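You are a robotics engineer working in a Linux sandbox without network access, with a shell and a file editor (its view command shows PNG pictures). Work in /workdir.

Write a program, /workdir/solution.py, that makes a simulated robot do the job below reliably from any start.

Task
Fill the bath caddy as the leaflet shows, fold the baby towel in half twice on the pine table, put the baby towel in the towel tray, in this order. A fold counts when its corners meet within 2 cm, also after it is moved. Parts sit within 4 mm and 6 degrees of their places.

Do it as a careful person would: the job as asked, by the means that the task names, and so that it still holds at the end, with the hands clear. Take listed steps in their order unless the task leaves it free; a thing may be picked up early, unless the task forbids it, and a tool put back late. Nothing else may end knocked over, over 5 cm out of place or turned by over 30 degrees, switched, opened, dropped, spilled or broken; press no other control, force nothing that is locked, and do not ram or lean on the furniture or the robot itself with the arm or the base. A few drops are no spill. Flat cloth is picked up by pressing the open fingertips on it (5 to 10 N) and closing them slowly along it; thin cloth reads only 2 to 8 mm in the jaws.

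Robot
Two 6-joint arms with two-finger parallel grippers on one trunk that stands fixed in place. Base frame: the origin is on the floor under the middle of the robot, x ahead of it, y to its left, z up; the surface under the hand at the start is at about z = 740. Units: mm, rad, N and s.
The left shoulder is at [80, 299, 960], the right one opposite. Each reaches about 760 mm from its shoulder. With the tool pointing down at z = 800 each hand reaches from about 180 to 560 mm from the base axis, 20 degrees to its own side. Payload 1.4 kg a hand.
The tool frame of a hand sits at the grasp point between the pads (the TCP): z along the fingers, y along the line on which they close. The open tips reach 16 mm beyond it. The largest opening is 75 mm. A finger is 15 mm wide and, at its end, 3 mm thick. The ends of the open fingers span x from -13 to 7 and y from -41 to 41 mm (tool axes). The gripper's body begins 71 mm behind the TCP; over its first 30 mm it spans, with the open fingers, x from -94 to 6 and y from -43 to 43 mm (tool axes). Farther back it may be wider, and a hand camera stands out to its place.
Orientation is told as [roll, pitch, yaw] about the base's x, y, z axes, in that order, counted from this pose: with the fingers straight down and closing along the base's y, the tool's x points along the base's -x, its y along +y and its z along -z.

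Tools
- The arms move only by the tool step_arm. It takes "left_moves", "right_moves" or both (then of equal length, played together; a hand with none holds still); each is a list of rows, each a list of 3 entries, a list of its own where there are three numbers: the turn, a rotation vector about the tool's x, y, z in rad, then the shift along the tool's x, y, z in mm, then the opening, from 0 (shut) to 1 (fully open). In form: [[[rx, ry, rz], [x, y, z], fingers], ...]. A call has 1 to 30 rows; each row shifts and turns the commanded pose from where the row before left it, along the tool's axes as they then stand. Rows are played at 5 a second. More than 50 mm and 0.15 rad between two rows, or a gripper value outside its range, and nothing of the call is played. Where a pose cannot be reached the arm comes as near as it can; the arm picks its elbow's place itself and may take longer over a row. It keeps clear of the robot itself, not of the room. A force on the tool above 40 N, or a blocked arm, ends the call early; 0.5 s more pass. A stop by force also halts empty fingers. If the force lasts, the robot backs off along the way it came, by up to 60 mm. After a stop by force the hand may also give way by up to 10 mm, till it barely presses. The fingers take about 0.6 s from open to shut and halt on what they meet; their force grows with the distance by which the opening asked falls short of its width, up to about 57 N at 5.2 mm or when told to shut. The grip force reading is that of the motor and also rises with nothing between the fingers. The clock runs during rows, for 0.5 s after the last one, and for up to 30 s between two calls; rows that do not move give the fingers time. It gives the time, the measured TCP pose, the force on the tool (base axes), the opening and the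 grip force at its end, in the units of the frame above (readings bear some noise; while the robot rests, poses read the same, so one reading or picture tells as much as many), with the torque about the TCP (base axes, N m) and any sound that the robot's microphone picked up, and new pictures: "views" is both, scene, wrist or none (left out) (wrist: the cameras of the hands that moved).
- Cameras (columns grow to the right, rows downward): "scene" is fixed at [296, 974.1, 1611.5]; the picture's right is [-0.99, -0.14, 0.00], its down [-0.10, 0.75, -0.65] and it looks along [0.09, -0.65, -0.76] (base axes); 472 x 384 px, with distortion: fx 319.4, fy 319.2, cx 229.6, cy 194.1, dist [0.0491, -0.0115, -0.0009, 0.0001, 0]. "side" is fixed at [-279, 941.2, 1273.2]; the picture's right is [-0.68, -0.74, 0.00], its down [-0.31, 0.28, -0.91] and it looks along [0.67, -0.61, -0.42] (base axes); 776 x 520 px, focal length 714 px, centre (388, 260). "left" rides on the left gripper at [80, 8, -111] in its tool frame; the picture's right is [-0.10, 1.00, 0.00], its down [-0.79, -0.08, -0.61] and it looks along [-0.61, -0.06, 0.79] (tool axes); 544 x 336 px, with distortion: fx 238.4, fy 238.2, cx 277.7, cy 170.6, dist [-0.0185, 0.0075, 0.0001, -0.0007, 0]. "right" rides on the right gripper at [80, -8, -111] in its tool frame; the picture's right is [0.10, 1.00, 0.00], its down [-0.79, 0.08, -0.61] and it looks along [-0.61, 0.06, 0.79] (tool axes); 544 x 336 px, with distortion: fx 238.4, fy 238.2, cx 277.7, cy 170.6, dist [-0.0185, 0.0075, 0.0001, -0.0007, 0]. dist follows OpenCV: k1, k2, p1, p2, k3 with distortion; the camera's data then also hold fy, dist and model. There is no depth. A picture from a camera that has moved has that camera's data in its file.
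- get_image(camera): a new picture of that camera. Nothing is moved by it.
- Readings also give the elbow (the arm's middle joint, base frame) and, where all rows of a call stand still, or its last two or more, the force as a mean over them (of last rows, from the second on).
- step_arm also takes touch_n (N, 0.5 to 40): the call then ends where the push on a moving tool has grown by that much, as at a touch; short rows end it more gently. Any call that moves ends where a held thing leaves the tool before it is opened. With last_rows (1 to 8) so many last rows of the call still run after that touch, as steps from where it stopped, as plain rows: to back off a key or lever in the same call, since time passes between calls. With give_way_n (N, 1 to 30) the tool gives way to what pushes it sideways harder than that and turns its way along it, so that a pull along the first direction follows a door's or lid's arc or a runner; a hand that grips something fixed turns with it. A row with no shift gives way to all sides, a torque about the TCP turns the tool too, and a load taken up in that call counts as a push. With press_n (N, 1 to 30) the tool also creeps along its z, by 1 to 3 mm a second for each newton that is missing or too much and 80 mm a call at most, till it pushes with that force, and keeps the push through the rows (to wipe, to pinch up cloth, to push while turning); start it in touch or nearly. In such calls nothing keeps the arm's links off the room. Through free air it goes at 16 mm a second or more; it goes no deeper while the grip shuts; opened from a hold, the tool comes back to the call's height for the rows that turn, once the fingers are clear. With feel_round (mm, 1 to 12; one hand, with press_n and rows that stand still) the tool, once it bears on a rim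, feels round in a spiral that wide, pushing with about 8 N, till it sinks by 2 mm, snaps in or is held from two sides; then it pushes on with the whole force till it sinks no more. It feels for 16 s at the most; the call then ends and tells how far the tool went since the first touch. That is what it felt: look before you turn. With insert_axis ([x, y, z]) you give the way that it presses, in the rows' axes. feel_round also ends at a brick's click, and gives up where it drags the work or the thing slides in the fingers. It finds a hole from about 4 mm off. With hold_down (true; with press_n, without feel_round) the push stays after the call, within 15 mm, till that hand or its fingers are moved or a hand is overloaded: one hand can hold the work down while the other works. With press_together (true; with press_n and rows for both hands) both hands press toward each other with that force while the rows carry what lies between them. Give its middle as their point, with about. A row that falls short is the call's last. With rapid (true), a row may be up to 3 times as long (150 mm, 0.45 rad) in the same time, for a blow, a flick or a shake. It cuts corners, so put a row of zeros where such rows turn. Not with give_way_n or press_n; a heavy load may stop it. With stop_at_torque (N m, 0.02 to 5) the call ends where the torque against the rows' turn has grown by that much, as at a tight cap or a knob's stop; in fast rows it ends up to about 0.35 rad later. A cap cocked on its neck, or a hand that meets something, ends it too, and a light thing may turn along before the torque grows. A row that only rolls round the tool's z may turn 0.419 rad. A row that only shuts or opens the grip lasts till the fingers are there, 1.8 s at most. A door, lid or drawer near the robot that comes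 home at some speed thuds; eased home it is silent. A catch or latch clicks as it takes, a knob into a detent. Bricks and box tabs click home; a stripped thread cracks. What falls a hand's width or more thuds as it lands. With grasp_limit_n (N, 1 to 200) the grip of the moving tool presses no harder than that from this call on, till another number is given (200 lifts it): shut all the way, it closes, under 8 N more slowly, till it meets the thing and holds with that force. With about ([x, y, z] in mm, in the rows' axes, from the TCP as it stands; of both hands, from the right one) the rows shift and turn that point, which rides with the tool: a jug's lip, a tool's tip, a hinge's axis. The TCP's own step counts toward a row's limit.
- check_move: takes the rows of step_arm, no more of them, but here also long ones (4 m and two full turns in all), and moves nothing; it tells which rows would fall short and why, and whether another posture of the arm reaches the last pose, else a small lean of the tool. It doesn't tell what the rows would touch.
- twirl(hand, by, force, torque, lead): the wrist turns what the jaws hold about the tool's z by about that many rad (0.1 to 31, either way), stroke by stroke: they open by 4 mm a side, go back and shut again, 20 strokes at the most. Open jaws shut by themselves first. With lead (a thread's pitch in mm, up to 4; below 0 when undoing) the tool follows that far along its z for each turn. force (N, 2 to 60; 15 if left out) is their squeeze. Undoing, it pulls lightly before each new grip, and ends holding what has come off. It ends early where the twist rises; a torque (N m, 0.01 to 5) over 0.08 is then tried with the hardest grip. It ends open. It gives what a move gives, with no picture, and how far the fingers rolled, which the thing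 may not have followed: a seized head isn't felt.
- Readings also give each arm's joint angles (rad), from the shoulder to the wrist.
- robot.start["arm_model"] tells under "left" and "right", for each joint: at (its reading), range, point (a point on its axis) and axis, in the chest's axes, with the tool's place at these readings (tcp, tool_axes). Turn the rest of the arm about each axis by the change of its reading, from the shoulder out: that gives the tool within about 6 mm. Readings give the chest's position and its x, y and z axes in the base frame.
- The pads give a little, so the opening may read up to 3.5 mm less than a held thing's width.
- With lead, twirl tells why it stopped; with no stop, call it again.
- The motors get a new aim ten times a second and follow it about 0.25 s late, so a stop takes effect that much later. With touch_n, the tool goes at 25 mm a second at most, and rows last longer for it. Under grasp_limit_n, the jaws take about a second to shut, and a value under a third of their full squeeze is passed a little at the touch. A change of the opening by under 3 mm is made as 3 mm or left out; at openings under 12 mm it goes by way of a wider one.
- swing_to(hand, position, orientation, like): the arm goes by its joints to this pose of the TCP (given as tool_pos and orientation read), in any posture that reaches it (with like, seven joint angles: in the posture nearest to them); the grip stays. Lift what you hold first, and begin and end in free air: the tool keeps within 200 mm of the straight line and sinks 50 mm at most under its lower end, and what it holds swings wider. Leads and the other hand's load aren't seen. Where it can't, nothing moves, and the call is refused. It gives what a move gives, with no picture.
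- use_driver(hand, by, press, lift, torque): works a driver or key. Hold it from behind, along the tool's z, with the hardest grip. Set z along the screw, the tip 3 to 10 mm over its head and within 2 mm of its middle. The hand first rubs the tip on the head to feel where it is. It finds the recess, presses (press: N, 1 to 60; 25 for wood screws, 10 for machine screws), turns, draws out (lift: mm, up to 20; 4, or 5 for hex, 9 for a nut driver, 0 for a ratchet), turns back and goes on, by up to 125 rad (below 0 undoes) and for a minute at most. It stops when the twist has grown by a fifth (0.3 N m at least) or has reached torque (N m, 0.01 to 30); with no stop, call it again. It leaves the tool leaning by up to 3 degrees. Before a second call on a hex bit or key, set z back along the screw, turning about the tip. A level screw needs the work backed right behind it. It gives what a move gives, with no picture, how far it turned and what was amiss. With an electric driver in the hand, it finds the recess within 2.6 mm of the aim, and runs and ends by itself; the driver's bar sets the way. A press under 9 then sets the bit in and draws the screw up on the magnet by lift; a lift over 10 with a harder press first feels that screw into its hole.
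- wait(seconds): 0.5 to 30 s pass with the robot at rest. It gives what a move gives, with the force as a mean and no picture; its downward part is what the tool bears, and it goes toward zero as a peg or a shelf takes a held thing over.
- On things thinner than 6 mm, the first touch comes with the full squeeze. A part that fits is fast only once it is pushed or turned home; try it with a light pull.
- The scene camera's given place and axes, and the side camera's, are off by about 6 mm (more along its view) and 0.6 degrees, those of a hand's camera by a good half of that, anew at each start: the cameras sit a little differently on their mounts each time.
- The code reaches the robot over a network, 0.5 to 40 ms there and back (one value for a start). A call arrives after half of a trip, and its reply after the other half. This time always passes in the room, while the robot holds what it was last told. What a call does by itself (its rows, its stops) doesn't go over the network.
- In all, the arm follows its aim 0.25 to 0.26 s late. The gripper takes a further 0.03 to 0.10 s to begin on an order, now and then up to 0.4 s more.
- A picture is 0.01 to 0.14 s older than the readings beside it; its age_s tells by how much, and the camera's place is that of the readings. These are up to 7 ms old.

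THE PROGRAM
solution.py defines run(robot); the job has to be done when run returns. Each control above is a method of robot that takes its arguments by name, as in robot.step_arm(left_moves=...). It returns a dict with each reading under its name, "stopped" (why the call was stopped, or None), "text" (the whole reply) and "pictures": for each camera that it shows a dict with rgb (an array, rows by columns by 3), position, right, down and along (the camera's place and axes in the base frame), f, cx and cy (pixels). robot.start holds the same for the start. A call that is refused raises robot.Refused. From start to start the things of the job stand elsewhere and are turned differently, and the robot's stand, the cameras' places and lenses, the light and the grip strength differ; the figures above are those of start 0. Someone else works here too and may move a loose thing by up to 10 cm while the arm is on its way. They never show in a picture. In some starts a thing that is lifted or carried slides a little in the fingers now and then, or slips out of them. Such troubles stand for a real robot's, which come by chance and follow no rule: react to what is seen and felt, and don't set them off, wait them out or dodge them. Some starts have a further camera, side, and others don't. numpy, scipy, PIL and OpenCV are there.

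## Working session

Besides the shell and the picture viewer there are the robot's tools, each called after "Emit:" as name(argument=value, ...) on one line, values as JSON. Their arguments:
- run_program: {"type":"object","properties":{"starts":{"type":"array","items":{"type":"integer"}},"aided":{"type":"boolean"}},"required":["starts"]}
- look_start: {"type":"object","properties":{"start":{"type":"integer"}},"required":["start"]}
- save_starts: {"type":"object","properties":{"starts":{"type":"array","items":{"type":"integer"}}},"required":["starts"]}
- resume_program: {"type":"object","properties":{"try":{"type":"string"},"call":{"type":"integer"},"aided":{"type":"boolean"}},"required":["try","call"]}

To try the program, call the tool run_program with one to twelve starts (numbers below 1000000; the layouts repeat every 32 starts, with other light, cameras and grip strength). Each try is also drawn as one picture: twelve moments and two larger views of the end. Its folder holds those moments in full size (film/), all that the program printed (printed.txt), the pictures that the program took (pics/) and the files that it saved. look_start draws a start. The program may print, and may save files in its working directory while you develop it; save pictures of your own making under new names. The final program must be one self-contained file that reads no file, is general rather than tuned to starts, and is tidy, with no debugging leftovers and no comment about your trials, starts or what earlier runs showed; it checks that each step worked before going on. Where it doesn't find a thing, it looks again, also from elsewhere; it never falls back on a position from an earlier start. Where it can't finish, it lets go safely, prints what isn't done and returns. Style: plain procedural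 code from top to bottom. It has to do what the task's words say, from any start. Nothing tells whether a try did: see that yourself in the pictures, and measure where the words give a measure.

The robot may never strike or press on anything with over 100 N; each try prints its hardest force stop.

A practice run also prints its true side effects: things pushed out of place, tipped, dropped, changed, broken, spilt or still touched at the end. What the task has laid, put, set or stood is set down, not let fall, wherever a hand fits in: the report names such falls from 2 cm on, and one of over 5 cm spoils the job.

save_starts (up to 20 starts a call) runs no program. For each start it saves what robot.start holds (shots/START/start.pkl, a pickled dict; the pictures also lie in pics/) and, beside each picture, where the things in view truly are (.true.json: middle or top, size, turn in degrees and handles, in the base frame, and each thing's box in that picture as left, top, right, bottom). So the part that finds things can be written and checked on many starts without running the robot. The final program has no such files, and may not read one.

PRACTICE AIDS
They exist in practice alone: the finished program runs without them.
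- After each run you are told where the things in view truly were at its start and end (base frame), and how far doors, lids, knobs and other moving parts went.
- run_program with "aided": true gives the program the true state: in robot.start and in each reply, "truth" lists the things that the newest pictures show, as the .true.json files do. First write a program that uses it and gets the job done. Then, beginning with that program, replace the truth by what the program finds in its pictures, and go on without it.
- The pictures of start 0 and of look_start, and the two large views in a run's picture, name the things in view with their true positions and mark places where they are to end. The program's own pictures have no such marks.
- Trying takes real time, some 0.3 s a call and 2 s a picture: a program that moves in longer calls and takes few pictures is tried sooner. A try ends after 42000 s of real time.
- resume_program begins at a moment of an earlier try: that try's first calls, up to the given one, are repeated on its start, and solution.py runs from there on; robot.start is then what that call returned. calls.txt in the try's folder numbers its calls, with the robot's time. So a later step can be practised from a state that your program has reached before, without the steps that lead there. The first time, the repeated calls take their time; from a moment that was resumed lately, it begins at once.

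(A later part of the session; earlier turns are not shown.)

```bash
cd /workdir; cat src/p6_caddy.py src/p8_run.py
```

```text
# --------------------------------------------------------- filling the caddy

OVER_ALL = TABLE + 145
SURVEY = [((260, 330, 990), 0, -0.1), ((270, 620, 990), 0.5, 0.1), ((430, 600, 1000), 0.4, 0.4), ((430, 330, 1000), 0, 0.15)]
FURTHER = [((400, 120, 990), -0.2, 0.2), ((230, 170, 1000), -0.3, -0.05), ((330, 480, 990), 1.3, 0.1), ((370, 740, 990), 0.9, 0.65),
           ((540, 450, 990), 0.2, 0.45), ((450, 380, 960), -1.0, 0.1)]


def carried_spheres(arm, thing=None, held=None):
    spheres = hand_spheres(max(arm.grip * 75, arm.width))
    if thing:
        points = placed(thing.points[::len(thing.points) // 70 + 1], held)
        spheres = np.vstack([spheres, np.c_[points, np.ones(len(points))]])
    return spheres


def travel(arm, world, pose, thing=None, held=None):
    """Go over to above a tool pose. Gives the postures that lead down to it."""
    goal = motors_for(arm, *pose)
    if slack(goal) < 0:
        raise Trouble("a pose is out of reach")
    up, over, down = route(arm, obstacles(world, [thing]), carried_spheres(arm, thing, held), goal, TABLE + 60 if thing else OVER_ALL)
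    follow((arm, up + over), rest=2, learn=0.15)
    return down


def levelled(pose):
    return pose[0], rot_z(yaw_of(pose[1]))


def note_pose(world, thing, pose):
    thing.pose = pose
    world.stood.append(pose[0])
    if thing.stand and is_upright(pose) and not in_caddy(world, pose[0]):
        world.stands[thing.name] = (levelled(pose), [thing.stand])


def refit(views, world, thing):
    """Fit a resting thing anew: as it was, where its colours are, and turned. Gives the share of its
    outline that the pictures bear out; inf if too little of it is in sight."""
    p, R = thing.pose
    if is_upright(thing.pose):
        p, R = levelled((np.r_[p[:2], TABLE + (FLOOR if in_caddy(world, p) else thing.foot)], R))
    screens = obstacles(world, [thing])
    fit = fit_resting(views, thing, (p, R), 10, screens, 2)
    spots = np.r_[fit.pose[0][:2], p[2]] + grid(np.zeros(3), 27, 27, 3) @ rot_z(yaw_of(fit.pose[1])).T
    scores, guesses = probe_scores(views, colour_probes(thing), spots, fit.pose[1]), []
    if scores.max() > scores[len(scores) // 2] + 0.04:
        guesses.append((spots[scores.argmax()], R))
    if thing.alike < YAWS and not thing.socket and fit.share < 0.8 and fit.count >= 25:
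        guesses += [(spots[scores.argmax()], rot_z(k * np.pi / 4) @ R) for k in range(1, 8 // thing.alike)]
    other = max((fit_resting(views, thing, guess, 10, screens, 2) for guess in guesses), key=lambda other: other.support, default=fit)
    fit = other if other.share > fit.share + 0.05 and other.support > fit.support + 3 else fit
    if fit.count >= 25 and fit.share > 0.45 and np.linalg.norm(fit.pose[0] - p) < 42:
        note_pose(world, thing, fit.pose)
    return fit.share if fit.count >= 45 or fit.share > 0.45 else np.inf


def see_caddy(view, world, caddy, spread, screens):
    """The caddy's pose as this picture shows it, from a guess; the world's caddy follows it."""
    for doubt in (spread, 8):
        fit, share, count, _ = fit_caddy(view, caddy, [doubt, doubt, doubt / 2 + 1, 8, 8, 4 * doubt], (2 * doubt + 3, 6, 4, 2, 2), screens)
        if share > 0.55 and count > 30:
            move_caddy(world, fit)
            return fit
    if share < 0.35 and in_sight(view, project(view, placed(CADDY_EDGES[0], caddy))).sum() > 170:
        raise Trouble("the caddy is not where it was")
    return caddy


def move_caddy(world, pose):
    level = np.r_[pose[0][:2], TABLE], rot_z(yaw_of(pose[1]))
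    for thing in world.things:
        if thing.placed:
            thing.pose = compose(level, compose(invert(world.caddy), thing.pose))
    world.caddy = level


def contents(world, held=(), moved=(np.zeros(3), np.eye(3))):
    """The solids of the things, with those in the caddy moved by a pose."""
    found = [*held] + [(compose(moved, thing.pose) if thing.placed else thing.pose, thing.solids) for thing in world.things if thing.pose is not None]
    return gather(found) if found else None


def locate_caddy(views, world):
    """Find the caddy anew if it has been moved."""
    def best_fit(poses):
        screens = [contents(world, [], compose(pose, invert(world.caddy))) for pose in poses]
        return max((fit_caddy(view, pose, [8, 8, 4, 8, 8, 50], (16, 10, 6, 4, 2, 2), screen) for view in views for pose, screen in zip(poses, screens)),
                   key=lambda fit: fit[1] * fit[2])

    fit = best_fit([world.caddy])
    if fit[1] < 0.55 or fit[2] < 70:
        top = [[x, y, 40] for x in range(-128, 129, 16) for y in (13, 67)] + [[x, y, 40] for x in (103, 129) for y in range(-66, 10, 12)]
        wood = [[x, y, 0] for x in range(-128, 129, 16) for y in (-85, 85)] + [[x, y, 0] for x in (-147, 147) for y in range(-64, 65, 16)]
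        probes, spots = [(np.array(top, float), "white"), (np.array(wood, float), "pine")], grid(world.caddy[0], 132, 132, 6)
        scores = [(probe_scores(views, probes, spots, turn), turn) for turn in (world.caddy[1] @ rot_z(yaw) for yaw in np.radians(np.arange(-45, 46, 3)))]
        fit = best_fit([(spots[score.argmax()], turn) for score, turn in sorted(scores, key=lambda item: -item[0].max())[:5]])
    if fit[1] > 0.55 and fit[2] > 70:
        move_caddy(world, fit[0])


def locate(views, world, tipped):
    """Find in the pictures whichever things are not where they were known to be."""
    locate_caddy(views, world)
    for thing in world.things:
        if thing.pose is not None and not thing.placed and refit(views, world, thing) < 0.3:
            thing.pose = None
    for thing in sorted((thing for thing in world.things if thing.pose is None), key=lambda thing: (thing.foot, -thing.solids[0][6])):
        beside = [p + 55 * rot_z(turn)[:, 0] for (p, _), _ in world.stands.values() for turn in np.arange(8) * np.pi / 4]
        fits = [search_thing(views, thing, np.eye(3), bodies(world), beside if thing.stand else [])]
        fits += [search_thing(views, thing, tip, bodies(world), []) for tip in thing.fallen if tipped]
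        if any(fits):
            note_pose(world, thing, max(filter(None, fits), key=lambda fit: fit.support).pose)


def survey(arm, world):
    """Look over the table, and from further places while a thing is missing."""
    views, world.doubted = [], False
    for places in (SURVEY, FURTHER):
        for point, yaw, lean in places:
            follow((arm, travel(arm, world, lifted(arm, (point, tool_axes(yaw, lean)), 0))), rest=2, learn=0.15)
            views.append(look(arm))
        if world.leaflet is None:
            world.leaflet = find_leaflet(views)[0]
        locate(views, world, places is FURTHER)
        if all(thing.pose is not None for thing in world.things):
            return


def as_planned(arm, world, thing, planned):
    """Look, and tell whether the thing and its neighbours are where the plan took them to be."""
    view = look(arm)
    for other in world.things:
        near = other.pose is not None and not other.placed and other.alarms < 2 and np.linalg.norm(other.pose[0] - planned[0]) < 220
        if (near or other is thing) and refit([view], world, other) < (0.25 if other is thing else 0.1):
            other.pose, other.alarms, world.doubted = None, other.alarms + 1, True
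            return False
    return np.linalg.norm(thing.pose[0] - planned[0]) < 28


def back_out(arm, distance=APPROACH):
    p, R = tool_pose(arm)
    follow((arm, line(arm, (p, R), (p - distance * R[:, 2], R), 18)), learn=0.15)


def holds(arm):
    return arm.grip == 0 and arm.width > 0.4


def pick_up(arm, world, thing, grasp):
    """Grip a thing. Gives its pose in the tool's frame, or None if things were not as planned."""
    planned, opening = thing.pose, min(grasp.width + 2 * grip_gap(world, thing), 75)
    arm.grip = opening / 75
    p, R = compose(planned, grasp.tool)
    down = travel(arm, world, (p - APPROACH * R[:, 2], R))
    if len(down) > 1 and not as_planned(arm, world, thing, planned):
        return None
    follow((arm, down), rest=2)
    for back in (30, 0):
        if not as_planned(arm, world, thing, planned):
            back_out(arm, APPROACH - 30 if back == 0 else 1)
            return None
        p, R = compose(thing.pose, grasp.tool)
        move(arm, p - back * R[:, 2], R, -14 * R[:, 2], within=3.0 if back else 1.8, step=15)
    set_fingers(arm, 0, grasp_limit_n=thing.squeeze)
    if not holds(arm) or not -7 < arm.width - grasp.width < 5:
        set_fingers(arm, max(opening, min(arm.width + 6, 75)))
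        back_out(arm)
        return None
    return see_gripped(look(arm), world, thing, grasp)


def jaws_frame(view, grasp):
    """The point between the jaws at which a thing is held, with y along the closing line and z upward."""
    return placed(placed(grasp.point, invert(grasp.tool)), view.tool), axes_about(view.tool[1][:, 1], UP)


def hand_freedom(view, pose, grasp, shifts, turns):
    """How a held thing's pose may be wrong: across the jaws, between them and away from the camera,
    and turned about the gripped point sideways, about the closing line and about the upright."""
    point, axes = jaws_frame(view, grasp)
    return np.hstack([freedom(pose, shifts, [], (point, axes_about(axes[:, 1], pose[0] - view.p))), freedom(pose, [], turns, (point, axes))])


def see_gripped(view, world, thing, grasp):
    """The pose in the tool's frame of a thing that the jaws have just shut on."""
    closing = view.tool[1][:, 1]
    pose = thing.pose[0] - closing * ((placed(grasp.point, thing.pose) - view.tool[0]) @ closing), thing.pose[1]
    ways = hand_freedom(view, pose, grasp, [1.5, 0.8, 0.5], thing.sway)
    fit, share, _ = fit_outline([view], thing.parts, pose, ways, obstacles(world, [thing]), (8, 5, 3, 2, 2), sheen=0.5)
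    return compose(invert(view.tool), fit if share > 0.4 else pose)


def axes_about(y, z):
    """Axes with this y, and their z as near as can be to the given one."""
    x = unit(np.cross(y, z))
    return np.column_stack([x, y, np.cross(x, y)])


def see_in_hand(view, world, thing, grasp, gripped):
    """The held thing's pose in the tool's frame, from a picture, and whether it has slid since it was gripped.
    Its distance from the camera shows least well, and is changed only by a slide."""
    (p, R), screens, slides = compose(view.tool, gripped), obstacles(world, [thing]), []
    ways = hand_freedom(view, (p, R), grasp, [1.0, 0.8, 1.0], np.multiply(thing.sway, (1, 1.5, 0.4)))
    firm, share, _ = fit_outline([view], thing.parts, (p, R), ways, screens, (5, 3, 2, 2), sheen=0.5)
    for drop in range(-10, 31 if share < 0.78 else -10, 10):
        ways = freedom((p - drop * UP, R), [1.0, 0.8, 6], np.maximum(thing.sway, (0, 70, 0)), jaws_frame(view, grasp))
        fit = fit_outline([view], thing.parts, (p - drop * UP, R), ways, screens, (12, 8, 5, 3, 2, 2), sheen=0.5)
        slides.append((fit[1] * min(fit[2] / 30, 1) - 0.002 * abs(drop), fit[0]))
    worth, slid = max(slides, key=lambda slide: slide[0], default=(0, None))
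    if worth > max(share + 0.11, 0.45):
        return compose(invert(view.tool), slid), True
    return compose(invert(view.tool), firm) if share > 0.35 else gripped, False


def likeliest_error(ray, misses, rim):
    """The error of a held thing's measured foot that is most worth allowing for, when the foot met the rim
    at these measured offsets from its place. It is largest along the camera's ray."""
    draws = np.random.default_rng(0).standard_t(4, (1200, 4))
    errors = 0.8 * draws[:, :3] + 2.5 * draws[:, 3:] * ray
    weights = np.ones(len(errors))
    for offset in misses:
        weights *= 1 - 0.85 * ramp(-np.linalg.norm((offset + errors)[:, :2], axis=1), -1.6, 1.8)
    if misses:
        weights *= 0.02 + np.exp(-((np.clip(np.median(misses, 0)[2] - rim + 0.7, -6, 6) + errors[:, 2]) / 3) ** 2)
    near = np.exp(-((errors[:, None, :2] - errors[:, :2]) ** 2).sum(2) / 3) * weights
    best = near.sum(1).argmax()
    return np.r_[errors[best, :2], np.average(errors[:, 2], weights=near[best])] if misses else np.zeros(3)


def let_go(arm, world, thing, grasp):
    """Open as far as the neighbours allow, and back out."""
    solids = obstacles(world, [thing])
    gap = next((gap for gap in (8, 6, 4, 3) if clearance(arm_spheres(arm, arm.q, hand_spheres(grasp.width + 2 * gap)), solids) > 2), RELEASE_GAP)
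    set_fingers(arm, min(grasp.width + 2 * gap, 75), rows=2)
    back_out(arm)


def put_down(arm, world, thing, plan, hold):
    """Carry the held thing to the plan's goal and set it down there. Where it meets a rim it is lifted,
    and tried where the touches so far leave the most hope. What has no hole to guide it is measured before it is let go."""
    inside, caddy, error, misses = compose(invert(world.caddy), plan.goal), world.caddy, np.zeros(3), []
    tight = thing.socket and (plan.final or thing.stand is not None and is_upright(plan.goal))
    rim = thing.rim if plan.final else thing.stand[6] if tight else 0
    hover = max(rim, 34) + 5 if tight else 50 + FLOOR - placed(thing.points, inside)[:, 2].min() if plan.final else 10

    def tool_at(height):
        p, R = compose(caddy, inside) if plan.final else plan.goal
        return compose((p + height * UP - error, R), invert(hold.seen))

    def measure(spread):
        nonlocal caddy
        view = look(arm)
        if not holds(arm):
            raise Trouble("it slipped out of the fingers")
        hold.seen, slid = see_in_hand(view, world, thing, plan.grasp, hold.gripped)
        if slid:
            hold.gripped = hold.seen
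            misses.clear()
        if plan.final:
            caddy = see_caddy(view, world, caddy, spread, contents(world, [(compose(view.tool, hold.seen), thing.solids)]))
        return unit(compose(view.tool, hold.seen)[0] - view.p)

    measure(3)
    down = travel(arm, world, tool_at(56), thing, hold.seen)
    if len(down) > 1:
        measure(5)
    follow((arm, down), rest=2)
    ray = measure(4)
    for attempt in range(14 if tight else 6):
        error = likeliest_error(ray, misses, rim)
        for again in range(3):
            move(arm, *tool_at(hover), 12 * UP, within=1.0 if tight else 1.6, step=15, about=hold.seen[0])
            if tight and attempt == again == 0:
                measure(2)
            if np.linalg.norm(miss(arm, *tool_at(hover), hold.seen[0])[:2]) < (1.1 if tight else 2):
                break
        offset = hover * UP + sink(arm, *tool_at(hover), hold.seen[0], hover + (1 if thing.socket else 3))
        if tight and 8 <= offset[2] < rim - 5:
            offset += sink(arm, *tool_pose(arm), hold.seen[0], offset[2] - 2)
        landed = there = offset[2] < 8 or tight and sum(way[2] < rim - 9 for way in [offset, *misses]) > 1 and offset[2] < rim - 9
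        if landed and plan.final and not tight:
            error, misses[:] = np.zeros(3), []
            measure(2)
            there = np.linalg.norm(miss(arm, *tool_at(0), hold.seen[0])[:2]) < 2.2 + 0.25 * attempt
        if there:
            thing.pose = compose(tool_pose(arm), hold.seen)
            return let_go(arm, world, thing, plan.grasp)
        follow((arm, line(arm, tool_pose(arm), tool_at(hover + 6), 9, hold.seen[0])), learn=0)
        if not landed:
            misses.append(offset - error)
            ray = measure(2)
    raise Trouble("it did not go into its place")


def look_at_caddy(arm, world, postures):
    """Pictures from some postures (None: from here), with their poses set right by what they show of the caddy."""
    views, fits = [], []
    for q in postures:
        if q is not None:
            follow((arm, travel(arm, world, forward(arm, q + arm.offsets))), rest=2)
        views.append(look(arm))
        fits.append(see_caddy(views[-1], world, world.caddy, 4, contents(world)))
    for view, fit in zip(views, fits):
        view.p, view.R = compose(compose(world.caddy, invert(fit)), (view.p, view.R))
    return views


def sits_right(views, world, thing):
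    """Measure a thing at its place in the caddy, and tell whether it sits right; None if too little of it is in sight."""
    place = place_of(world.caddy, thing)
    start = place[0], rot_z(yaw_of(thing.pose[1]))
    middle = (thing.points.max(0) + thing.points.min(0)) / 2 * UP
    tilt = 60 if thing.socket and len(views) > 1 else 25
    ways = freedom(start, [3, 3, 1.2] if thing.socket else [5, 5, 1.2], [tilt, tilt, 100], (place[0] + 20 * UP, np.eye(3)))
    pose, share, count = fit_outline(views, thing.parts, start, ways, obstacles(world, [thing]))
    if count < 25:
        return None
    thing.pose = pose if share > 0.33 else None
    off = np.linalg.norm((placed(middle, pose) - place[0])[:2])
    turn = abs(wrap(yaw_of(pose[1]) - yaw_of(place[1]), 2 * np.pi / thing.alike)) if thing.alike < YAWS else 0
    wobbles = thing.name == "thermometer" and len(views) > 1 and pose[1][2, 2] < np.cos(0.07)
    return share > 0.33 and (off < 2.9 or thing.socket) and turn < 0.08 and not wobbles


def overlooks(arm, world, thing):
    """Postures, one from each side, in which the hand's camera has the steepest and freest view of a thing's place."""
    place, solids, best = place_of(world.caddy, thing), obstacles(world, [thing]), {}
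    points = placed(thing.points[::len(thing.points) // 40 + 1], place)
    for yaw, lean, aside in product(np.arange(-1.8, 1.9, 0.4), np.arange(0, 1, 0.1), (-0.6, -0.3, 0, 0.3, 0.6)):
        R = rot_z(heading(arm, place[0])) @ rot_y(-lean) @ tool_axes(yaw)
        ray = R @ unit(np.array([-0.25, aside, 0.95]))
        eye = points.mean(0) - 290 * ray
        p = eye - R @ arm.mount[0]
        q = motors_for(arm, p, R)
        if slack(q) > 0.05 and elbow_bend(arm, q) > 0.8 and p[2] > OVER_ALL + 20:
            best[yaw > 0] = min(best.get(yaw > 0, (9, q)), (ray[2] + screened(eye, points, solids).mean(), q), key=lambda item: item[0])
    return [q for _, q in best.values()]


def is_in_place(arm, world, thing):
    """Check a thing that has just been put in; where the first look leaves a doubt, also from above."""
    put = thing.pose
    verdict = sits_right(look_at_caddy(arm, world, [None]), world, thing)
    if not verdict and not thing.socket:
        thing.pose = put
        verdict = sits_right(look_at_caddy(arm, world, overlooks(arm, world, thing)), world, thing)
    return verdict in (True, None)


def lift(arm, height):
    p, R = tool_pose(arm)
    follow((arm, line(arm, (p, R), (p + height * UP, R), 12)))


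def turn_in_place(arm, world, thing, plan, held):
    """Give the held thing the plan's direction, a little lifted, and set it down where it stood."""
    rise, start = 18 if thing.socket else 5, tool_pose(arm)
    p, R = compose((placed(held[0], start), plan.goal[1]), invert(held))
    stops = [start, (start[0] + rise * UP, start[1]), (p + rise * UP, R), (p, R)]
    follow((arm, [q for a, b in zip(stops, stops[1:]) for q in line(arm, a, b, 15, held[0])]), learn=0)
    thing.pose = compose(tool_pose(arm), held)
    let_go(arm, world, thing, plan.grasp)


def transfer(arm, world, thing, plan):
    """Carry out one plan; a thing that can't be set down there is put back. Tells whether it could be gripped."""
    near = np.linalg.norm((plan.goal[0] - thing.pose[0])[:2]) < (5 if thing.socket else 15) and is_upright(thing.pose)
    held = pick_up(arm, world, thing, plan.grasp)
    if held is None:
        return False
    if near and (not plan.final or thing.name == "hairbrush"):
        turn_in_place(arm, world, thing, plan, held)
        return True
    hold, back = Record(gripped=held, seen=held), Record(grasp=plan.grasp, goal=levelled(compose(tool_pose(arm), held)), final=False)
    was_upright, thing.pose, thing.placed = is_upright(thing.pose), None, False
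    try:
        lift(arm, 45)
        put_down(arm, world, thing, plan, hold)
    except Trouble:
        if holds(arm) and was_upright:
            put_down(arm, world, thing, back, hold)
        raise
    return True


def recover(arm, world):
    """Lower whatever is still held till it rests, let go and get clear."""
    p, R = tool_pose(arm)
    try:
        if holds(arm):
            sink(arm, p, R, np.zeros(3), min(p[2] - TABLE - 15, 90))
    except Trouble as trouble:
        print("While letting go: %s" % trouble)
    try:
        set_fingers(arm, min(arm.width + 6, 75), rows=2)
        back_out(arm, 40)
    except Trouble as trouble:
        print("While getting clear: %s" % trouble)
    world.doubted = True


def fill_in(arm, world, thing):
    """Bring one thing to its place in the caddy."""
    for attempt in range(8):
        if thing.pose is None or world.doubted:
            survey(arm, world)
        if thing.pose is None:
            raise Trouble("the " + thing.name + " was not found")
        moved, plan = next_move(arm, world, thing)
        try:
            if transfer(arm, world, moved, plan) and plan.final:
                thing.placed = is_in_place(arm, world, thing)
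        except Trouble as trouble:
            print("While moving the %s: %s" % (moved.name, trouble))
            moved.spurned.append(plan.grasp.key)
            recover(arm, world)
        if thing.placed:
            return
    raise Trouble("the " + thing.name + " is not in its place")


def fill_caddy(arm, world):
    """Put all things into the caddy, look it over, and set right what doesn't sit right."""
    for attempt in range(4):
        for thing in world.things:
            if not thing.placed:
                fill_in(arm, world, thing)
        views = look_at_caddy(arm, world, calibration_postures(arm, world.caddy, 4))
        for thing in world.things:
            thing.placed = sits_right(views, world, thing) in (True, None)
        if all(thing.placed for thing in world.things):
            return
    raise Trouble("not all things sit right in the caddy")


# ------------------------------------------------------------------- the job

def calibrate_arms(world):
    """Find the caddy, and calibrate one arm after the other on it."""
    left, right = world.arms
    aside = [300, -330, 1000], tool_axes(0, 0.1)
    swing(right, motors_for(right, *aside))
    world.caddy = calibrate(left, find_caddy(left), [100, 100, 300], 8)
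    swing(left, motors_for(left, [200, 600, 1000], tool_axes(1.1)))
    calibrate(right, world.caddy, [0.5, 0.5, 2], 7)
    swing(right, motors_for(right, *aside))


def what_is_left(world):
    """The parts of the job that are not done, for a program that has to stop."""
    left = ["the %s is not in its place in the caddy" % thing.name for thing in world.things if not thing.placed]
    return left + ["the towel is not folded twice"] * (world.folds < 2) + ["the towel is not in the tray"]


def run(robot):
    world = Record(arms=[new_arm(robot, "left"), new_arm(robot, "right")], things=leaflet_parts(),
                   caddy=None, leaflet=None, tray=None, stands={}, stood=[], doubted=True, folds=0)
    try:
        calibrate_arms(world)
        fill_caddy(world.arms[0], world)
        fold_and_put_away(world)
        print("Done: the caddy is filled, and the towel lies folded in the tray.")
    except Trouble as trouble:
        print("Stopped, because %s. Not done: %s." % (trouble, "; ".join(what_is_left(world))))
    try:
        if world.caddy is not None:
            stand_back(world, [])
    except Trouble as trouble:
        print("While taking the hands away: %s" % trouble)
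```

```bash
cd /workdir; cat src/p4_things.py src/p5_plan.py
```

```text
# ---------------------------------------------------------------- the things
# Each has its frame at the middle of its foot. A grip is the point that is held, how far the
# tips reach past it, the width there, the directions in which the jaws may close and how little
# it is liked. A release is a pose off the place that makes room for the hand, and how little it is liked.

FLOOR = 6.0
YAWS = 24
ANY_WAY, ACROSS_Y, ACROSS_X = range(YAWS), (0, YAWS // 2), (YAWS // 4, 3 * YAWS // 4)


def new_thing(name, place, parts, solids, grips, **traits):
    traits = dict(dict(alike=YAWS, socket=False, rim=34.0, foot=0.0, stand=None, squeeze=35.0, sway=(12, 8, 25), releases=[], fallen=[rot_x(np.pi / 2)]), **traits)
    return Record(name=name, place=np.array([*place, FLOOR]), parts=parts, solids=solids, grips=grips,
                  points=np.vstack([points for points, _ in parts]), pose=None, placed=False, alarms=0, spurned=[], **traits)


def bottle(name, colours, x, r, h):
    body = turned((2.7, 0.955 * r), (h - 40, 0.965 * r), (h - 31, 0.73 * r + 2.7), (h - 23.5, 0.36 * r + 6.4), (h - 18, 9.7))
    return new_thing(name, (x, 40), [(body, colours), (turned((h - 18, 12), (h - 2, 12), (h, 10)), "white")],
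                     [(0, 0, r, r, r, 0, h - 32), (0, 0, *[r / 2 + 6.5] * 3, 0, h - 22), (0, 0, 12, 12, 12, 0, h)],
                     [((0, 0, z), 11, 2 * r, ANY_WAY, 0) for z in range(max(h - 48, 54), 52, -16)] + [((0, 0, h - 9), 8, 24, ANY_WAY, 4)], socket=True)


def divider(name, x):
    return new_thing(name, (x, -29), [(plate(4, 73.2, 44.7) + 0.9 * UP, "teal")], [(0, 0, 2, 37, 0, 0, 46)],
                     [((0, 0, 35), 14, 4, ACROSS_X, 0)], alike=2, socket=True, rim=27.0, foot=6.0, stand=(0, 0, 9, 28, 0, -6, 15),
                     squeeze=45.0, fallen=[rot_y(np.pi / 2)])


def on_edge(half_width, roll):
    """The release of a thing that stands on one long edge of its foot."""
    edge = np.array([0, -half_width * np.sign(roll), 0])
    return (edge - rot_x(roll) @ edge, rot_x(roll)), 1 + 20 * roll ** 2


def leaflet_parts():
    """The things for the caddy, in the leaflet's order."""
    body = np.maximum(oval((0, 0, 13.7), (25.5, 18.7, 18.4)), [-99, -99, 0])
    return [
        divider("first divider", -55), divider("second divider", 21),
        new_thing("soap", (-93, -29), [(block(52, 36, (0, 12, 1.5), (3, 12, 0.6), (12, 12, 0), (23, 12, 1.9)), "lilac")],
                  [(0, 0, 26, 18, 10, 0, 24)], [((0, 0, 12), 8, 36, ACROSS_Y, 0), ((0, 0, 16), 5, 36, ACROSS_Y, 2), ((0, 0, 14), 5, 52, ACROSS_X, 1)],
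                  alike=2, squeeze=20.0, releases=[on_edge(16.5, roll) for roll in (-0.45, -0.3, -0.15, 0.15, 0.3, 0.45)]
                  + [((lift * UP, rot_y(-0.11)), lift ** 2 / 18) for lift in (9, 13, 17)]),
        new_thing("cream jar", (-17, -29), [(turned((34, 22.7), (44, 22.7), (46, 20.5)), "red"), (turned((1.4, 22.1), (34, 22.1)), "white")],
                  [(0, 0, 23, 23, 23, 0, 47)], [((0, 0, 38), 10, 46, ANY_WAY, 0)], fallen=[rot_x(np.pi / 2), rot_x(np.pi)]),
        new_thing("duck", (59, -29), [(body, "yellow"), (oval((11, 0, 37), [12] * 3), "yellow"), (oval((-21.3, 0, 25.6), [5.6] * 3), "yellow"),
                                      (oval((25.3, 0, 34.8), (4.9, 5.8, 2.6)), "orange")],
                  [(0, 0, 26, 19, 19, 0, 27), (11, 0, 12, 12, 12, 0, 49)],
                  [((0, 0, 14), 10, 37, ACROSS_Y, 0), ((11, 0, 37), 6, 24, [k for k in ANY_WAY if k % 12 not in (4, 5, 6, 7, 8)], 12)],
                  alike=1, squeeze=8.0, sway=(16, 16, 150), fallen=[rot_x(1.4), rot_x(-1.4)]),
        bottle("bath foam bottle", "yellow white", -101, 20, 125), bottle("shampoo bottle", "blue", -45, 18.5, 118),
        bottle("body milk bottle", "pink white", 11, 17, 108), bottle("massage oil bottle", "green", 67, 15, 98),
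        new_thing("hairbrush", (116, -35), [(oval((8.1, 0, 105), (8.1, 14, 14)), "white"), (oval((0, 0, 105), (6, 16, 16)), "beech"),
                                            (turned((1, 7.2), (79, 7.3), (89, 5.3)), "beech")],
                  [(0, 0, 7.5, 7.5, 7.5, 0, 88), (4, 0, 11, 15, 6, 88, 120)], [((4, 0, 104), 14, 20, ACROSS_X, 0)],
                  alike=1, socket=True, sway=(50, 25, 25), foot=5.0, stand=(0, 31, 22, 52, 0, -5, 27), fallen=[rot_y(-np.pi / 2), rot_y(np.pi / 2)]),
        new_thing("thermometer", (116, 37), [(turned((9.5, 4.8), (13.5, 6.25), (99, 6.25), (102.5, 5), (104, 3.5)), "orange")], [(0, 0, 6.5, 6.5, 6.5, 0, 104)],
                  [((0, 0, 60), 12, 13, ANY_WAY, 0), ((0, 0, 88), 12, 13, ANY_WAY, 2)], socket=True, foot=5.0, stand=(0, 0, 22, 22, 22, -5, 27))]


CADDY_SOLIDS = [(0, 40, 133, 31, 0, 0, 40), (115, 0, 18, 71, 0, 0, 40), (0, -69, 133, 2, 0, 0, 33), (-131, 0, 2, 71, 0, 0, 33),
                *[(x, y, 7, 3.5, 0, 0, 33) for x in (-55, 21) for y in (-63.5, 5.5)]]
LEAFLET_SLOPE = 0.47
LEAFLET_SOLID = (100, 0, 100, 212, 0, 0, 300)
ROBOT_SOLIDS = [(40, 0, 135, 450, 0, 780, 878), (60, 300, 55, 55, 50, 860, 1000), (60, -300, 55, 55, 50, 860, 1000)]


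def is_upright(pose):
    return pose[1][2, 2] > 0.97


def probe_scores(views, probes, spots, turn):
    """How well points of known colours bear out each of some places, for a thing turned so."""
    total, count = np.zeros(len(spots)), np.full(len(spots), 0.4)
    for view in views:
        for points, colours in probes:
            pixels = project(view, spots[:, None] + points @ turn.T).reshape(len(spots), -1, 2)
            seen = in_sight(view, pixels) / (len(points) * len(probes))
            total += (sample(colour_map(view, colours), pixels) * seen).sum(1)
            count += seen.sum(1)
    return total / count


def grid(centre, half_x, half_y, step):
    return centre + np.array([[x, y, 0] for x in np.arange(-half_x, half_x + 1, step) for y in np.arange(-half_y, half_y + 1, step)])


def colour_spots(views, thing, height, known):
    """Places near which a picture shows a patch of the thing's colour, of about its size, each with that picture."""
    points, colours = thing.parts[0]
    size = np.sort(np.ptp(points, axis=0))[1:].prod()
    spots = []
    for view in views:
        patch = (colour_map(view, colours.split()[0]) > 0.5) & ~view.hidden
        _, _, stats, middles = cv2.connectedComponentsWithStats(cv2.morphologyEx(np.uint8(patch), cv2.MORPH_OPEN, np.ones((2, 2))))
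        for area, spot in zip(stats[1:, 4], on_level(view, middles, TABLE + height)[1:]):
            share = area * (np.linalg.norm(spot - view.p) / view.focal[0]) ** 2 / size
            if area > 14 and 0.06 < share < 5 and 130 < spot[0] < 860 and -150 < spot[1] < 1000:
                spots.append((min(share, 1) - screened(view.p, 3 * spot[None] - 2 * view.p, known)[0], spot, view))
    chosen = []
    for _, spot, view in sorted(spots, key=lambda item: -item[0]):
        if all(np.linalg.norm(spot - other) > 25 or view is not seen_in for other, seen_in in chosen):
            chosen.append((spot, view))
    return chosen[:18]


def colour_probes(thing):
    """Points spread through each part of a thing, with its colours."""
    random = np.random.default_rng(0)
    return [(random.dirichlet(np.full(len(points), 1.0 / len(points)), 30) @ points, colours) for points, colours in thing.parts]


def fit_resting(views, thing, pose, spread, screens, doubt=1):
    """Fit a resting thing in each picture; doubt is how far the cameras' heights and tilts may be off, in their usual errors.
    Gives the best picture's pose and share, the most points in sight, and how much all the pictures together speak for it."""
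    tilt, rise = (5 * doubt, 1.5 * doubt) if is_upright(pose) else (120, 4)
    fits = [fit_outline([view], thing.parts, pose, freedom(pose, [spread, spread, rise], [tilt, tilt, 150]), screens, (12, 8, 5, 3, 2, 2))
            for view in views if in_sight(view, project(view, placed(thing.points, pose))).any()]
    pose, share, _ = max(fits, key=lambda fit: (fit[1] - 0.3) * min(fit[2], 70), default=(pose, 0, 0))
    return Record(pose=pose, share=share, count=max((fit[2] for fit in fits), default=0),
                  support=sum((fit[1] - 0.3) * min(fit[2], 70) for fit in fits))


def search_thing(views, thing, tip, others, hints):
    """The best fit of a thing anywhere on the table, standing (tip is no turn) or tipped over, or None."""
    standing = tip[2, 2] > 0.9
    lift = thing.foot if standing else -(thing.points @ tip[2]).min()
    middle, solids = thing.parts[0][0].mean(0), gather(others)
    probes = colour_probes(thing)
    yaws = np.linspace(0, 2 * np.pi / (thing.alike if standing else 1), 1 if standing and thing.alike == YAWS else YAWS, endpoint=False)

    def is_free(pose):
        return clearance(np.array([[*placed(middle, pose), 0]]), solids) > 2

    guesses = []
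    for spot, view in colour_spots(views, thing, lift + middle @ tip[2], solids) + [(spot, None) for spot in hints]:
        options = []
        for turn in (rot_z(yaw) @ tip for yaw in yaws):
            spots = grid(np.r_[(spot - turn @ middle)[:2], TABLE + lift], *[21 if len(yaws) > 1 else 48] * 2, 3)
            scores = probe_scores(views, probes, spots, turn) + (probe_scores([view], probes, spots, turn) if view else 0.5)
            options.append((scores.max(), (spots[scores.argmax()], turn)))
        guesses += sorted((option for option in options if is_free(option[1])), key=lambda item: -item[0])[:3]
    fits = [fit_resting(views, thing, pose, 10, gather(others + [(pose, [thing.stand])]) if standing and thing.stand else solids)
            for score, pose in sorted(guesses, key=lambda item: -item[0])[:14] if score > 0.6]
    return max((fit for fit in fits if is_free(fit.pose) and fit.share > 0.45 and fit.support > 6), key=lambda fit: fit.support, default=None)


def find_leaflet(views):
    """The pose of the leaflet's foot: white above it, wood before and beside it."""
    margin = [[LEAFLET_SLOPE * z, y, z] for z in (7, 14) for y in range(-200, 201, 25)] + [[LEAFLET_SLOPE * z, y, z] for z in (40, 80, 120) for y in (-203, 203)]
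    wood = [[-9, y, 0] for y in range(-200, 201, 25)] + [[x, y, 0] for x in (0, 5, 10, 15) for y in (-222, 222)]
    probes = [(np.array(margin, float), "white"), (np.array(wood, float), "pine")]
    spots = grid(np.array([700, 400, TABLE]), 200, 300, 10)
    scores = [(probe_scores(views, probes, spots, rot_z(yaw)), yaw) for yaw in np.radians(np.arange(-36, 37, 3))]
    best, yaw = max(scores, key=lambda item: item[0].max())
    return (spots[best.argmax()], rot_z(yaw)), best.max()


# ------------------------------------------------------------------ planning

LEANS = np.arange(-1.3, 1.31, 0.1)
APPROACH = 70.0
GRIP_GAP, RELEASE_GAP = 7.0, 2.0
PALM = np.array([[x, y, -70, 17] for x in (-79, -56, -32, -9) for y in (-28, 0, 28)] + [[-44, 0, z, 33] for z in (-100, -130, -166)]
                + [[x, 8, -125, 16] for x in (5, 30, 55)] + [[88, 8, -118, 23]], float)


def finger_spheres(opening):
    """Spheres (x, y, z, radius) that fill the two fingers."""
    spheres = []
    for z in (14.5, 10, 5, 0, -6, -13, -21, -30, -40, -52):
        radius = np.interp(z, [-47, -27, -7, 3, 16], [23, 15, 9, 6, 3]) / 2
        back = np.interp(z, [-48, -42, -33, -7, 16], [-93, -63, -45, -23, -5])
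        spheres += [[x, side * (opening / 2 + radius), z, radius] for side in (1, -1)
                    for x in np.linspace(back + radius, 7 - radius, int((7 - back) / max(2 * radius, 7)) + 2)]
    return np.array(spheres)


def hand_spheres(opening):
    return np.vstack([finger_spheres(opening), PALM])


def arm_spheres(arm, q, spheres):
    """The tool's spheres and those of the wrist and forearm, in the room."""
    p, R, points, axes = chain(arm, q + arm.offsets)
    links = [[*points[4] - 63 * axes[4], 42], [*points[3], 48], [*0.7 * points[3] + 0.3 * points[2], 45]]
    return np.vstack([np.c_[spheres[:, :3] @ R.T + p, spheres[:, 3]], links])


def bodies(world, but=()):
    """The pose and solids of all that is known to stand about."""
    found = [((np.zeros(3), np.eye(3)), ROBOT_SOLIDS), (world.caddy, CADDY_SOLIDS), *world.stands.values()]
    if world.leaflet is not None:
        found.append(((world.leaflet[0], world.leaflet[1] @ rot_y(np.arctan(LEAFLET_SLOPE))), [LEAFLET_SOLID]))
    return found + [(thing.pose, thing.solids) for thing in world.things
                    if thing.pose is not None and all(thing is not other for other in but)]


def obstacles(world, but=()):
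    return gather(bodies(world, but))


def in_caddy(world, point):
    return np.abs(placed(point, invert(world.caddy))[:2] / [133, 71]).max() < 1


def grip_gap(world, thing):
    """How far from each side of a thing the open jaws come down."""
    return 4.0 if in_caddy(world, thing.pose[0]) and not thing.socket else GRIP_GAP


def lowest(spheres):
    return (spheres[:, 2] - spheres[:, 3]).min()


def grasps_of(thing):
    """Every way to hold a thing, with the tool's pose in the thing's frame; those that leave its foot out of sight
    are disliked, and so are those like one that has failed."""
    own = gather([((np.zeros(3), np.eye(3)), thing.solids)])
    grasps = []
    for number, (point, bite, width, ways, dislike) in enumerate(thing.grips):
        for way in ways:
            for step, lean in enumerate(LEANS):
                R = tool_axes(2 * np.pi * way / YAWS, lean)
                p = point - R[:, 2] * (16 - bite)
                if clearance(np.c_[PALM[:, :3] @ R.T + p, PALM[:, 3]], own) > 1:
                    across, _, along = (placed(thing.points, invert((p, R))) - [80, 8, -111]).T
                    unseen = np.clip(((across / along).max() + 0.12) / 0.03, 0, 3) ** 2
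                    tried = sum(number == key[0] and abs(wrap(way - key[1], YAWS)) < 3 and abs(step - key[2]) < 3 for key in thing.spurned)
                    grasps.append(Record(key=(number, way, step), tool=(p, R), point=np.array(point, float), width=width,
                                         dislike=dislike + unseen + 4 * tried))
    return grasps


def grasp_cost(arm, solids, pose, grasp, spheres, lift):
    """How awkward it is to come to a thing at this pose with open jaws, and to lift it; inf if it can't be done."""
    p, R = compose(pose, grasp.tool)
    if R[2, 2] > -0.2 or abs(R[2, 1]) > 0.3 + 0.15 * (pose[1][2, 2] > 0.8):
        return np.inf
    postures = []
    for offset in (0 * UP, lift * UP, -APPROACH * R[:, 2], lift / 2 * UP, -APPROACH / 2 * R[:, 2]):
        postures.append(motors_for(arm, p + offset, R))
        if slack(postures[-1]) < 0.035:
            return np.inf
    spheres = np.vstack([arm_spheres(arm, q, spheres) for q in postures])
    free, room, bend = clearance(spheres, solids), min(map(slack, postures)), min(elbow_bend(arm, q) for q in postures)
    if free < 0 or lowest(spheres) < TABLE + 0.5:
        return np.inf
    return ((max(10 - free, 0) / 3) ** 2 + (max(0.15 - room, 0) / 0.07) ** 2 + (max(1.15 - bend, 0) / 0.25) ** 2
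            + 3 * (1 + R[2, 2]) * (3 if R[2, 0] > 0 else 1) + (postures[0][5] / 2) ** 2)


def grasp_costs(arm, solids, pose, grasps, gap, lift):
    hands = {width: hand_spheres(min(width + 2 * gap, 75)) for width in {grasp.width for grasp in grasps}}
    return np.array([grasp_cost(arm, solids, pose, grasp, hands[grasp.width], lift) for grasp in grasps])


def ways_to_put(arm, solids, thing, grasps, pose, lift):
    """For each grasp, the cost of setting the thing at a pose or at the best one that is alike, and that pose."""
    costs = dict(zip((grasp.key for grasp in grasps), grasp_costs(arm, solids, pose, grasps, RELEASE_GAP, lift)))
    best = [min((costs.get((number, (way + turn) % YAWS, step), np.inf), turn) for turn in range(0, YAWS, YAWS // thing.alike))
            for number, way, step in (grasp.key for grasp in grasps)]
    return np.array([cost for cost, _ in best]), [(pose[0], pose[1] @ rot_z(2 * np.pi * turn / YAWS)) for _, turn in best]


def place_of(caddy, thing):
    return compose(caddy, (thing.place, np.eye(3)))


def cheapest(picks, puts, grasps, final):
    costs, poses = puts
    k = (picks + costs).argmin()
    return Record(cost=picks[k] + costs[k], grasp=grasps[k], goal=poses[k], final=final)


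def free_spot(world, solids, avoid=()):
    """An empty spot of the table within easy reach, away from the points to avoid.
    The table is known to reach as far as things have stood on it."""
    def worth(spot):
        gap = clearance(np.array([[*spot + 20 * UP, 0]]), solids)
        return (min([gap, 90, *(np.linalg.norm(spot - point) - 130 for point in avoid)]) - 4 * max(50 - gap, 0)
                - 0.1 * np.linalg.norm(spot[:2] - [350, 350]))
    near, left = min([340, *(p[0] + 25 for p in world.stood)]), max([745, *(p[1] - 25 for p in world.stood)])
    return max((spot for spot in grid(np.array([400, 565, TABLE]), 150, 240, 15) if spot[0] >= near and spot[1] <= left), key=worth)


def halts(world, thing, solids):
    """Poses at which a thing may be gripped anew: turned where it stands or at its place, or at a free spot."""
    (p, R), place, spot = thing.pose, place_of(world.caddy, thing), free_spot(world, solids)
    turns = [rot_z(turn) for turn in np.radians([-120, -90, -60, -30, 30, 60, 90, 120])]
    middle = np.r_[placed(thing.points.mean(0), thing.pose)[:2], TABLE]
    lying = [compose((spot, rot_z(yaw)), (p - middle, R)) for yaw in np.radians(range(0, 360, 30)) if not is_upright(thing.pose)]
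    if thing.foot:
        return lying + [(place[0], turn @ place[1]) for turn in turns if thing.alike == 1]
    return (lying + [(p, turn @ rot_z(yaw_of(R))) for turn in turns if is_upright(thing.pose) and thing.alike < YAWS]
            + [(spot, rot_z(yaw)) for yaw in np.arange(0, 2 * np.pi / thing.alike - 0.01, np.pi / 6)])


def plan_transfer(arm, world, thing, gone=()):
    """The grasp for a thing and the pose to bring it to: its place or, where no grasp does for both, a halt on the way."""
    solids, grasps = obstacles(world, [thing, *gone]), grasps_of(thing)
    dislikes = np.array([grasp.dislike for grasp in grasps])
    picks = grasp_costs(arm, solids, thing.pose, grasps, grip_gap(world, thing), 45) + dislikes
    steep = (np.abs(LEANS[[grasp.key[2] for grasp in grasps]]) - 0.4).clip(0) * 15 * len(thing.spurned) * thing.socket
    puts = []
    for off, dislike in [((np.zeros(3), np.eye(3)), 0), *thing.releases]:
        costs, poses = ways_to_put(arm, solids, thing, grasps, compose(place_of(world.caddy, thing), off), 56 - placed(thing.points, off)[:, 2].min())
        puts.append((costs + dislike + steep, poses))
    plans = [cheapest(picks, put, grasps, True) for put in puts]
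    last = np.min([costs for costs, _ in puts], 0) + dislikes
    if min(plan.cost for plan in plans) > 10 + picks.min() + last.min():
        for halt in halts(world, thing, solids):
            if halt[0] is thing.pose[0] or not is_upright(halt):
                put = grasp_costs(arm, solids, halt, grasps, GRIP_GAP, 5 if is_upright(halt) else 56), [halt] * len(grasps)
            else:
                put = ways_to_put(arm, solids, thing, grasps, halt, 56)
            plans.append(cheapest(picks, put, grasps, thing.foot > 0 and is_upright(halt)))
            if np.isfinite(plans[-1].cost):
                plans[-1].cost += 8 + (grasp_costs(arm, solids, halt, grasps, GRIP_GAP, 45) + last).min()
    return min(plans, key=lambda plan: plan.cost)


def plan_aside(arm, world, thing, avoid):
    solids, grasps = obstacles(world, [thing]), grasps_of(thing)
    picks = grasp_costs(arm, solids, thing.pose, grasps, GRIP_GAP, 45) + [grasp.dislike for grasp in grasps]
    spot = free_spot(world, solids, avoid)
    return min((cheapest(picks, ways_to_put(arm, solids, thing, grasps, (spot, rot_z(yaw)), 30), grasps, False)
                for yaw in np.arange(0, 2 * np.pi / thing.alike - 0.01, np.pi / 4)), key=lambda plan: plan.cost)


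def next_move(arm, world, thing):
    """The thing to move and its plan: this one, or first another that stands in the hand's way."""
    plan = plan_transfer(arm, world, thing)
    ends = [thing.pose[0], place_of(world.caddy, thing)[0]]
    ends += [end - 120 * rot_z(heading(arm, end))[:, 0] for end in ends]
    loose = [other for other in world.things if other is not thing and other.pose is not None and not other.placed and not other.foot]
    loose.sort(key=lambda other: min(np.linalg.norm(other.pose[0] - end) for end in ends))
    for count in range(1, len(loose) + 1 if plan.cost > 20 else 0):
        if plan_transfer(arm, world, thing, loose[:count]).cost < min(plan.cost - 12, 30):
            aside = plan_aside(arm, world, loose[count - 1], ends)
            if np.isfinite(aside.cost):
                return loose[count - 1], aside
    if not np.isfinite(plan.cost):
        raise Trouble("no way to grip the " + thing.name + " was found")
    return thing, plan


def leanings(arm, p, R):
    """A tool's axes, leaning more and more outward or inward."""
    return (rot(-lean * rot_z(heading(arm, p))[:, 1]) @ R for lean in sorted(0.04 * np.arange(-18, 23), key=abs))


def lifted(arm, pose, height):
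    """A pose above another, leaning as far as the arm needs for that."""
    p = np.asarray(pose[0], float) + height * UP
    return p, next((R for R in leanings(arm, p, pose[1]) if reaches(arm, p, R, 0.03)), pose[1])


def raised(arm, q, spheres, height):
    """A posture above the given one in which the spheres are over a height, leaning as far as that takes."""
    p, R = forward(arm, q + arm.offsets)
    for leaned in leanings(arm, p, R):
        rise = max(height - p[2] - ((spheres[:, :3] @ leaned[2]) - spheres[:, 3]).min(), 0)
        above = motors_for(arm, p + rise * UP, leaned)
        if slack(above) > 0.02:
            return above
    return q


def route(arm, solids, spheres, goal, least):
    """Postures to a goal on the lowest way over a least height that keeps the spheres clear."""
    def gap(q):
        body = arm_spheres(arm, q, spheres)
        return min(clearance(body, solids), lowest(body) - TABLE)

    wanted, ways = min(22, gap(arm.q) - 2, gap(goal) - 2), []
    for height in np.arange(least, TABLE + 231, 20):
        stops = [arm.q, raised(arm, arm.q, spheres, height), raised(arm, goal, spheres, height), goal]
        legs = [joint_line(a, b, 0.06) for a, b in zip(stops, stops[1:])]
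        ways.append((min(min(map(gap, legs[0] + legs[2])) - wanted, min(map(gap, legs[1])) - 22), legs))
        if ways[-1][0] >= 0:
            break
    return max(ways, key=lambda way: way[0])[1]
```

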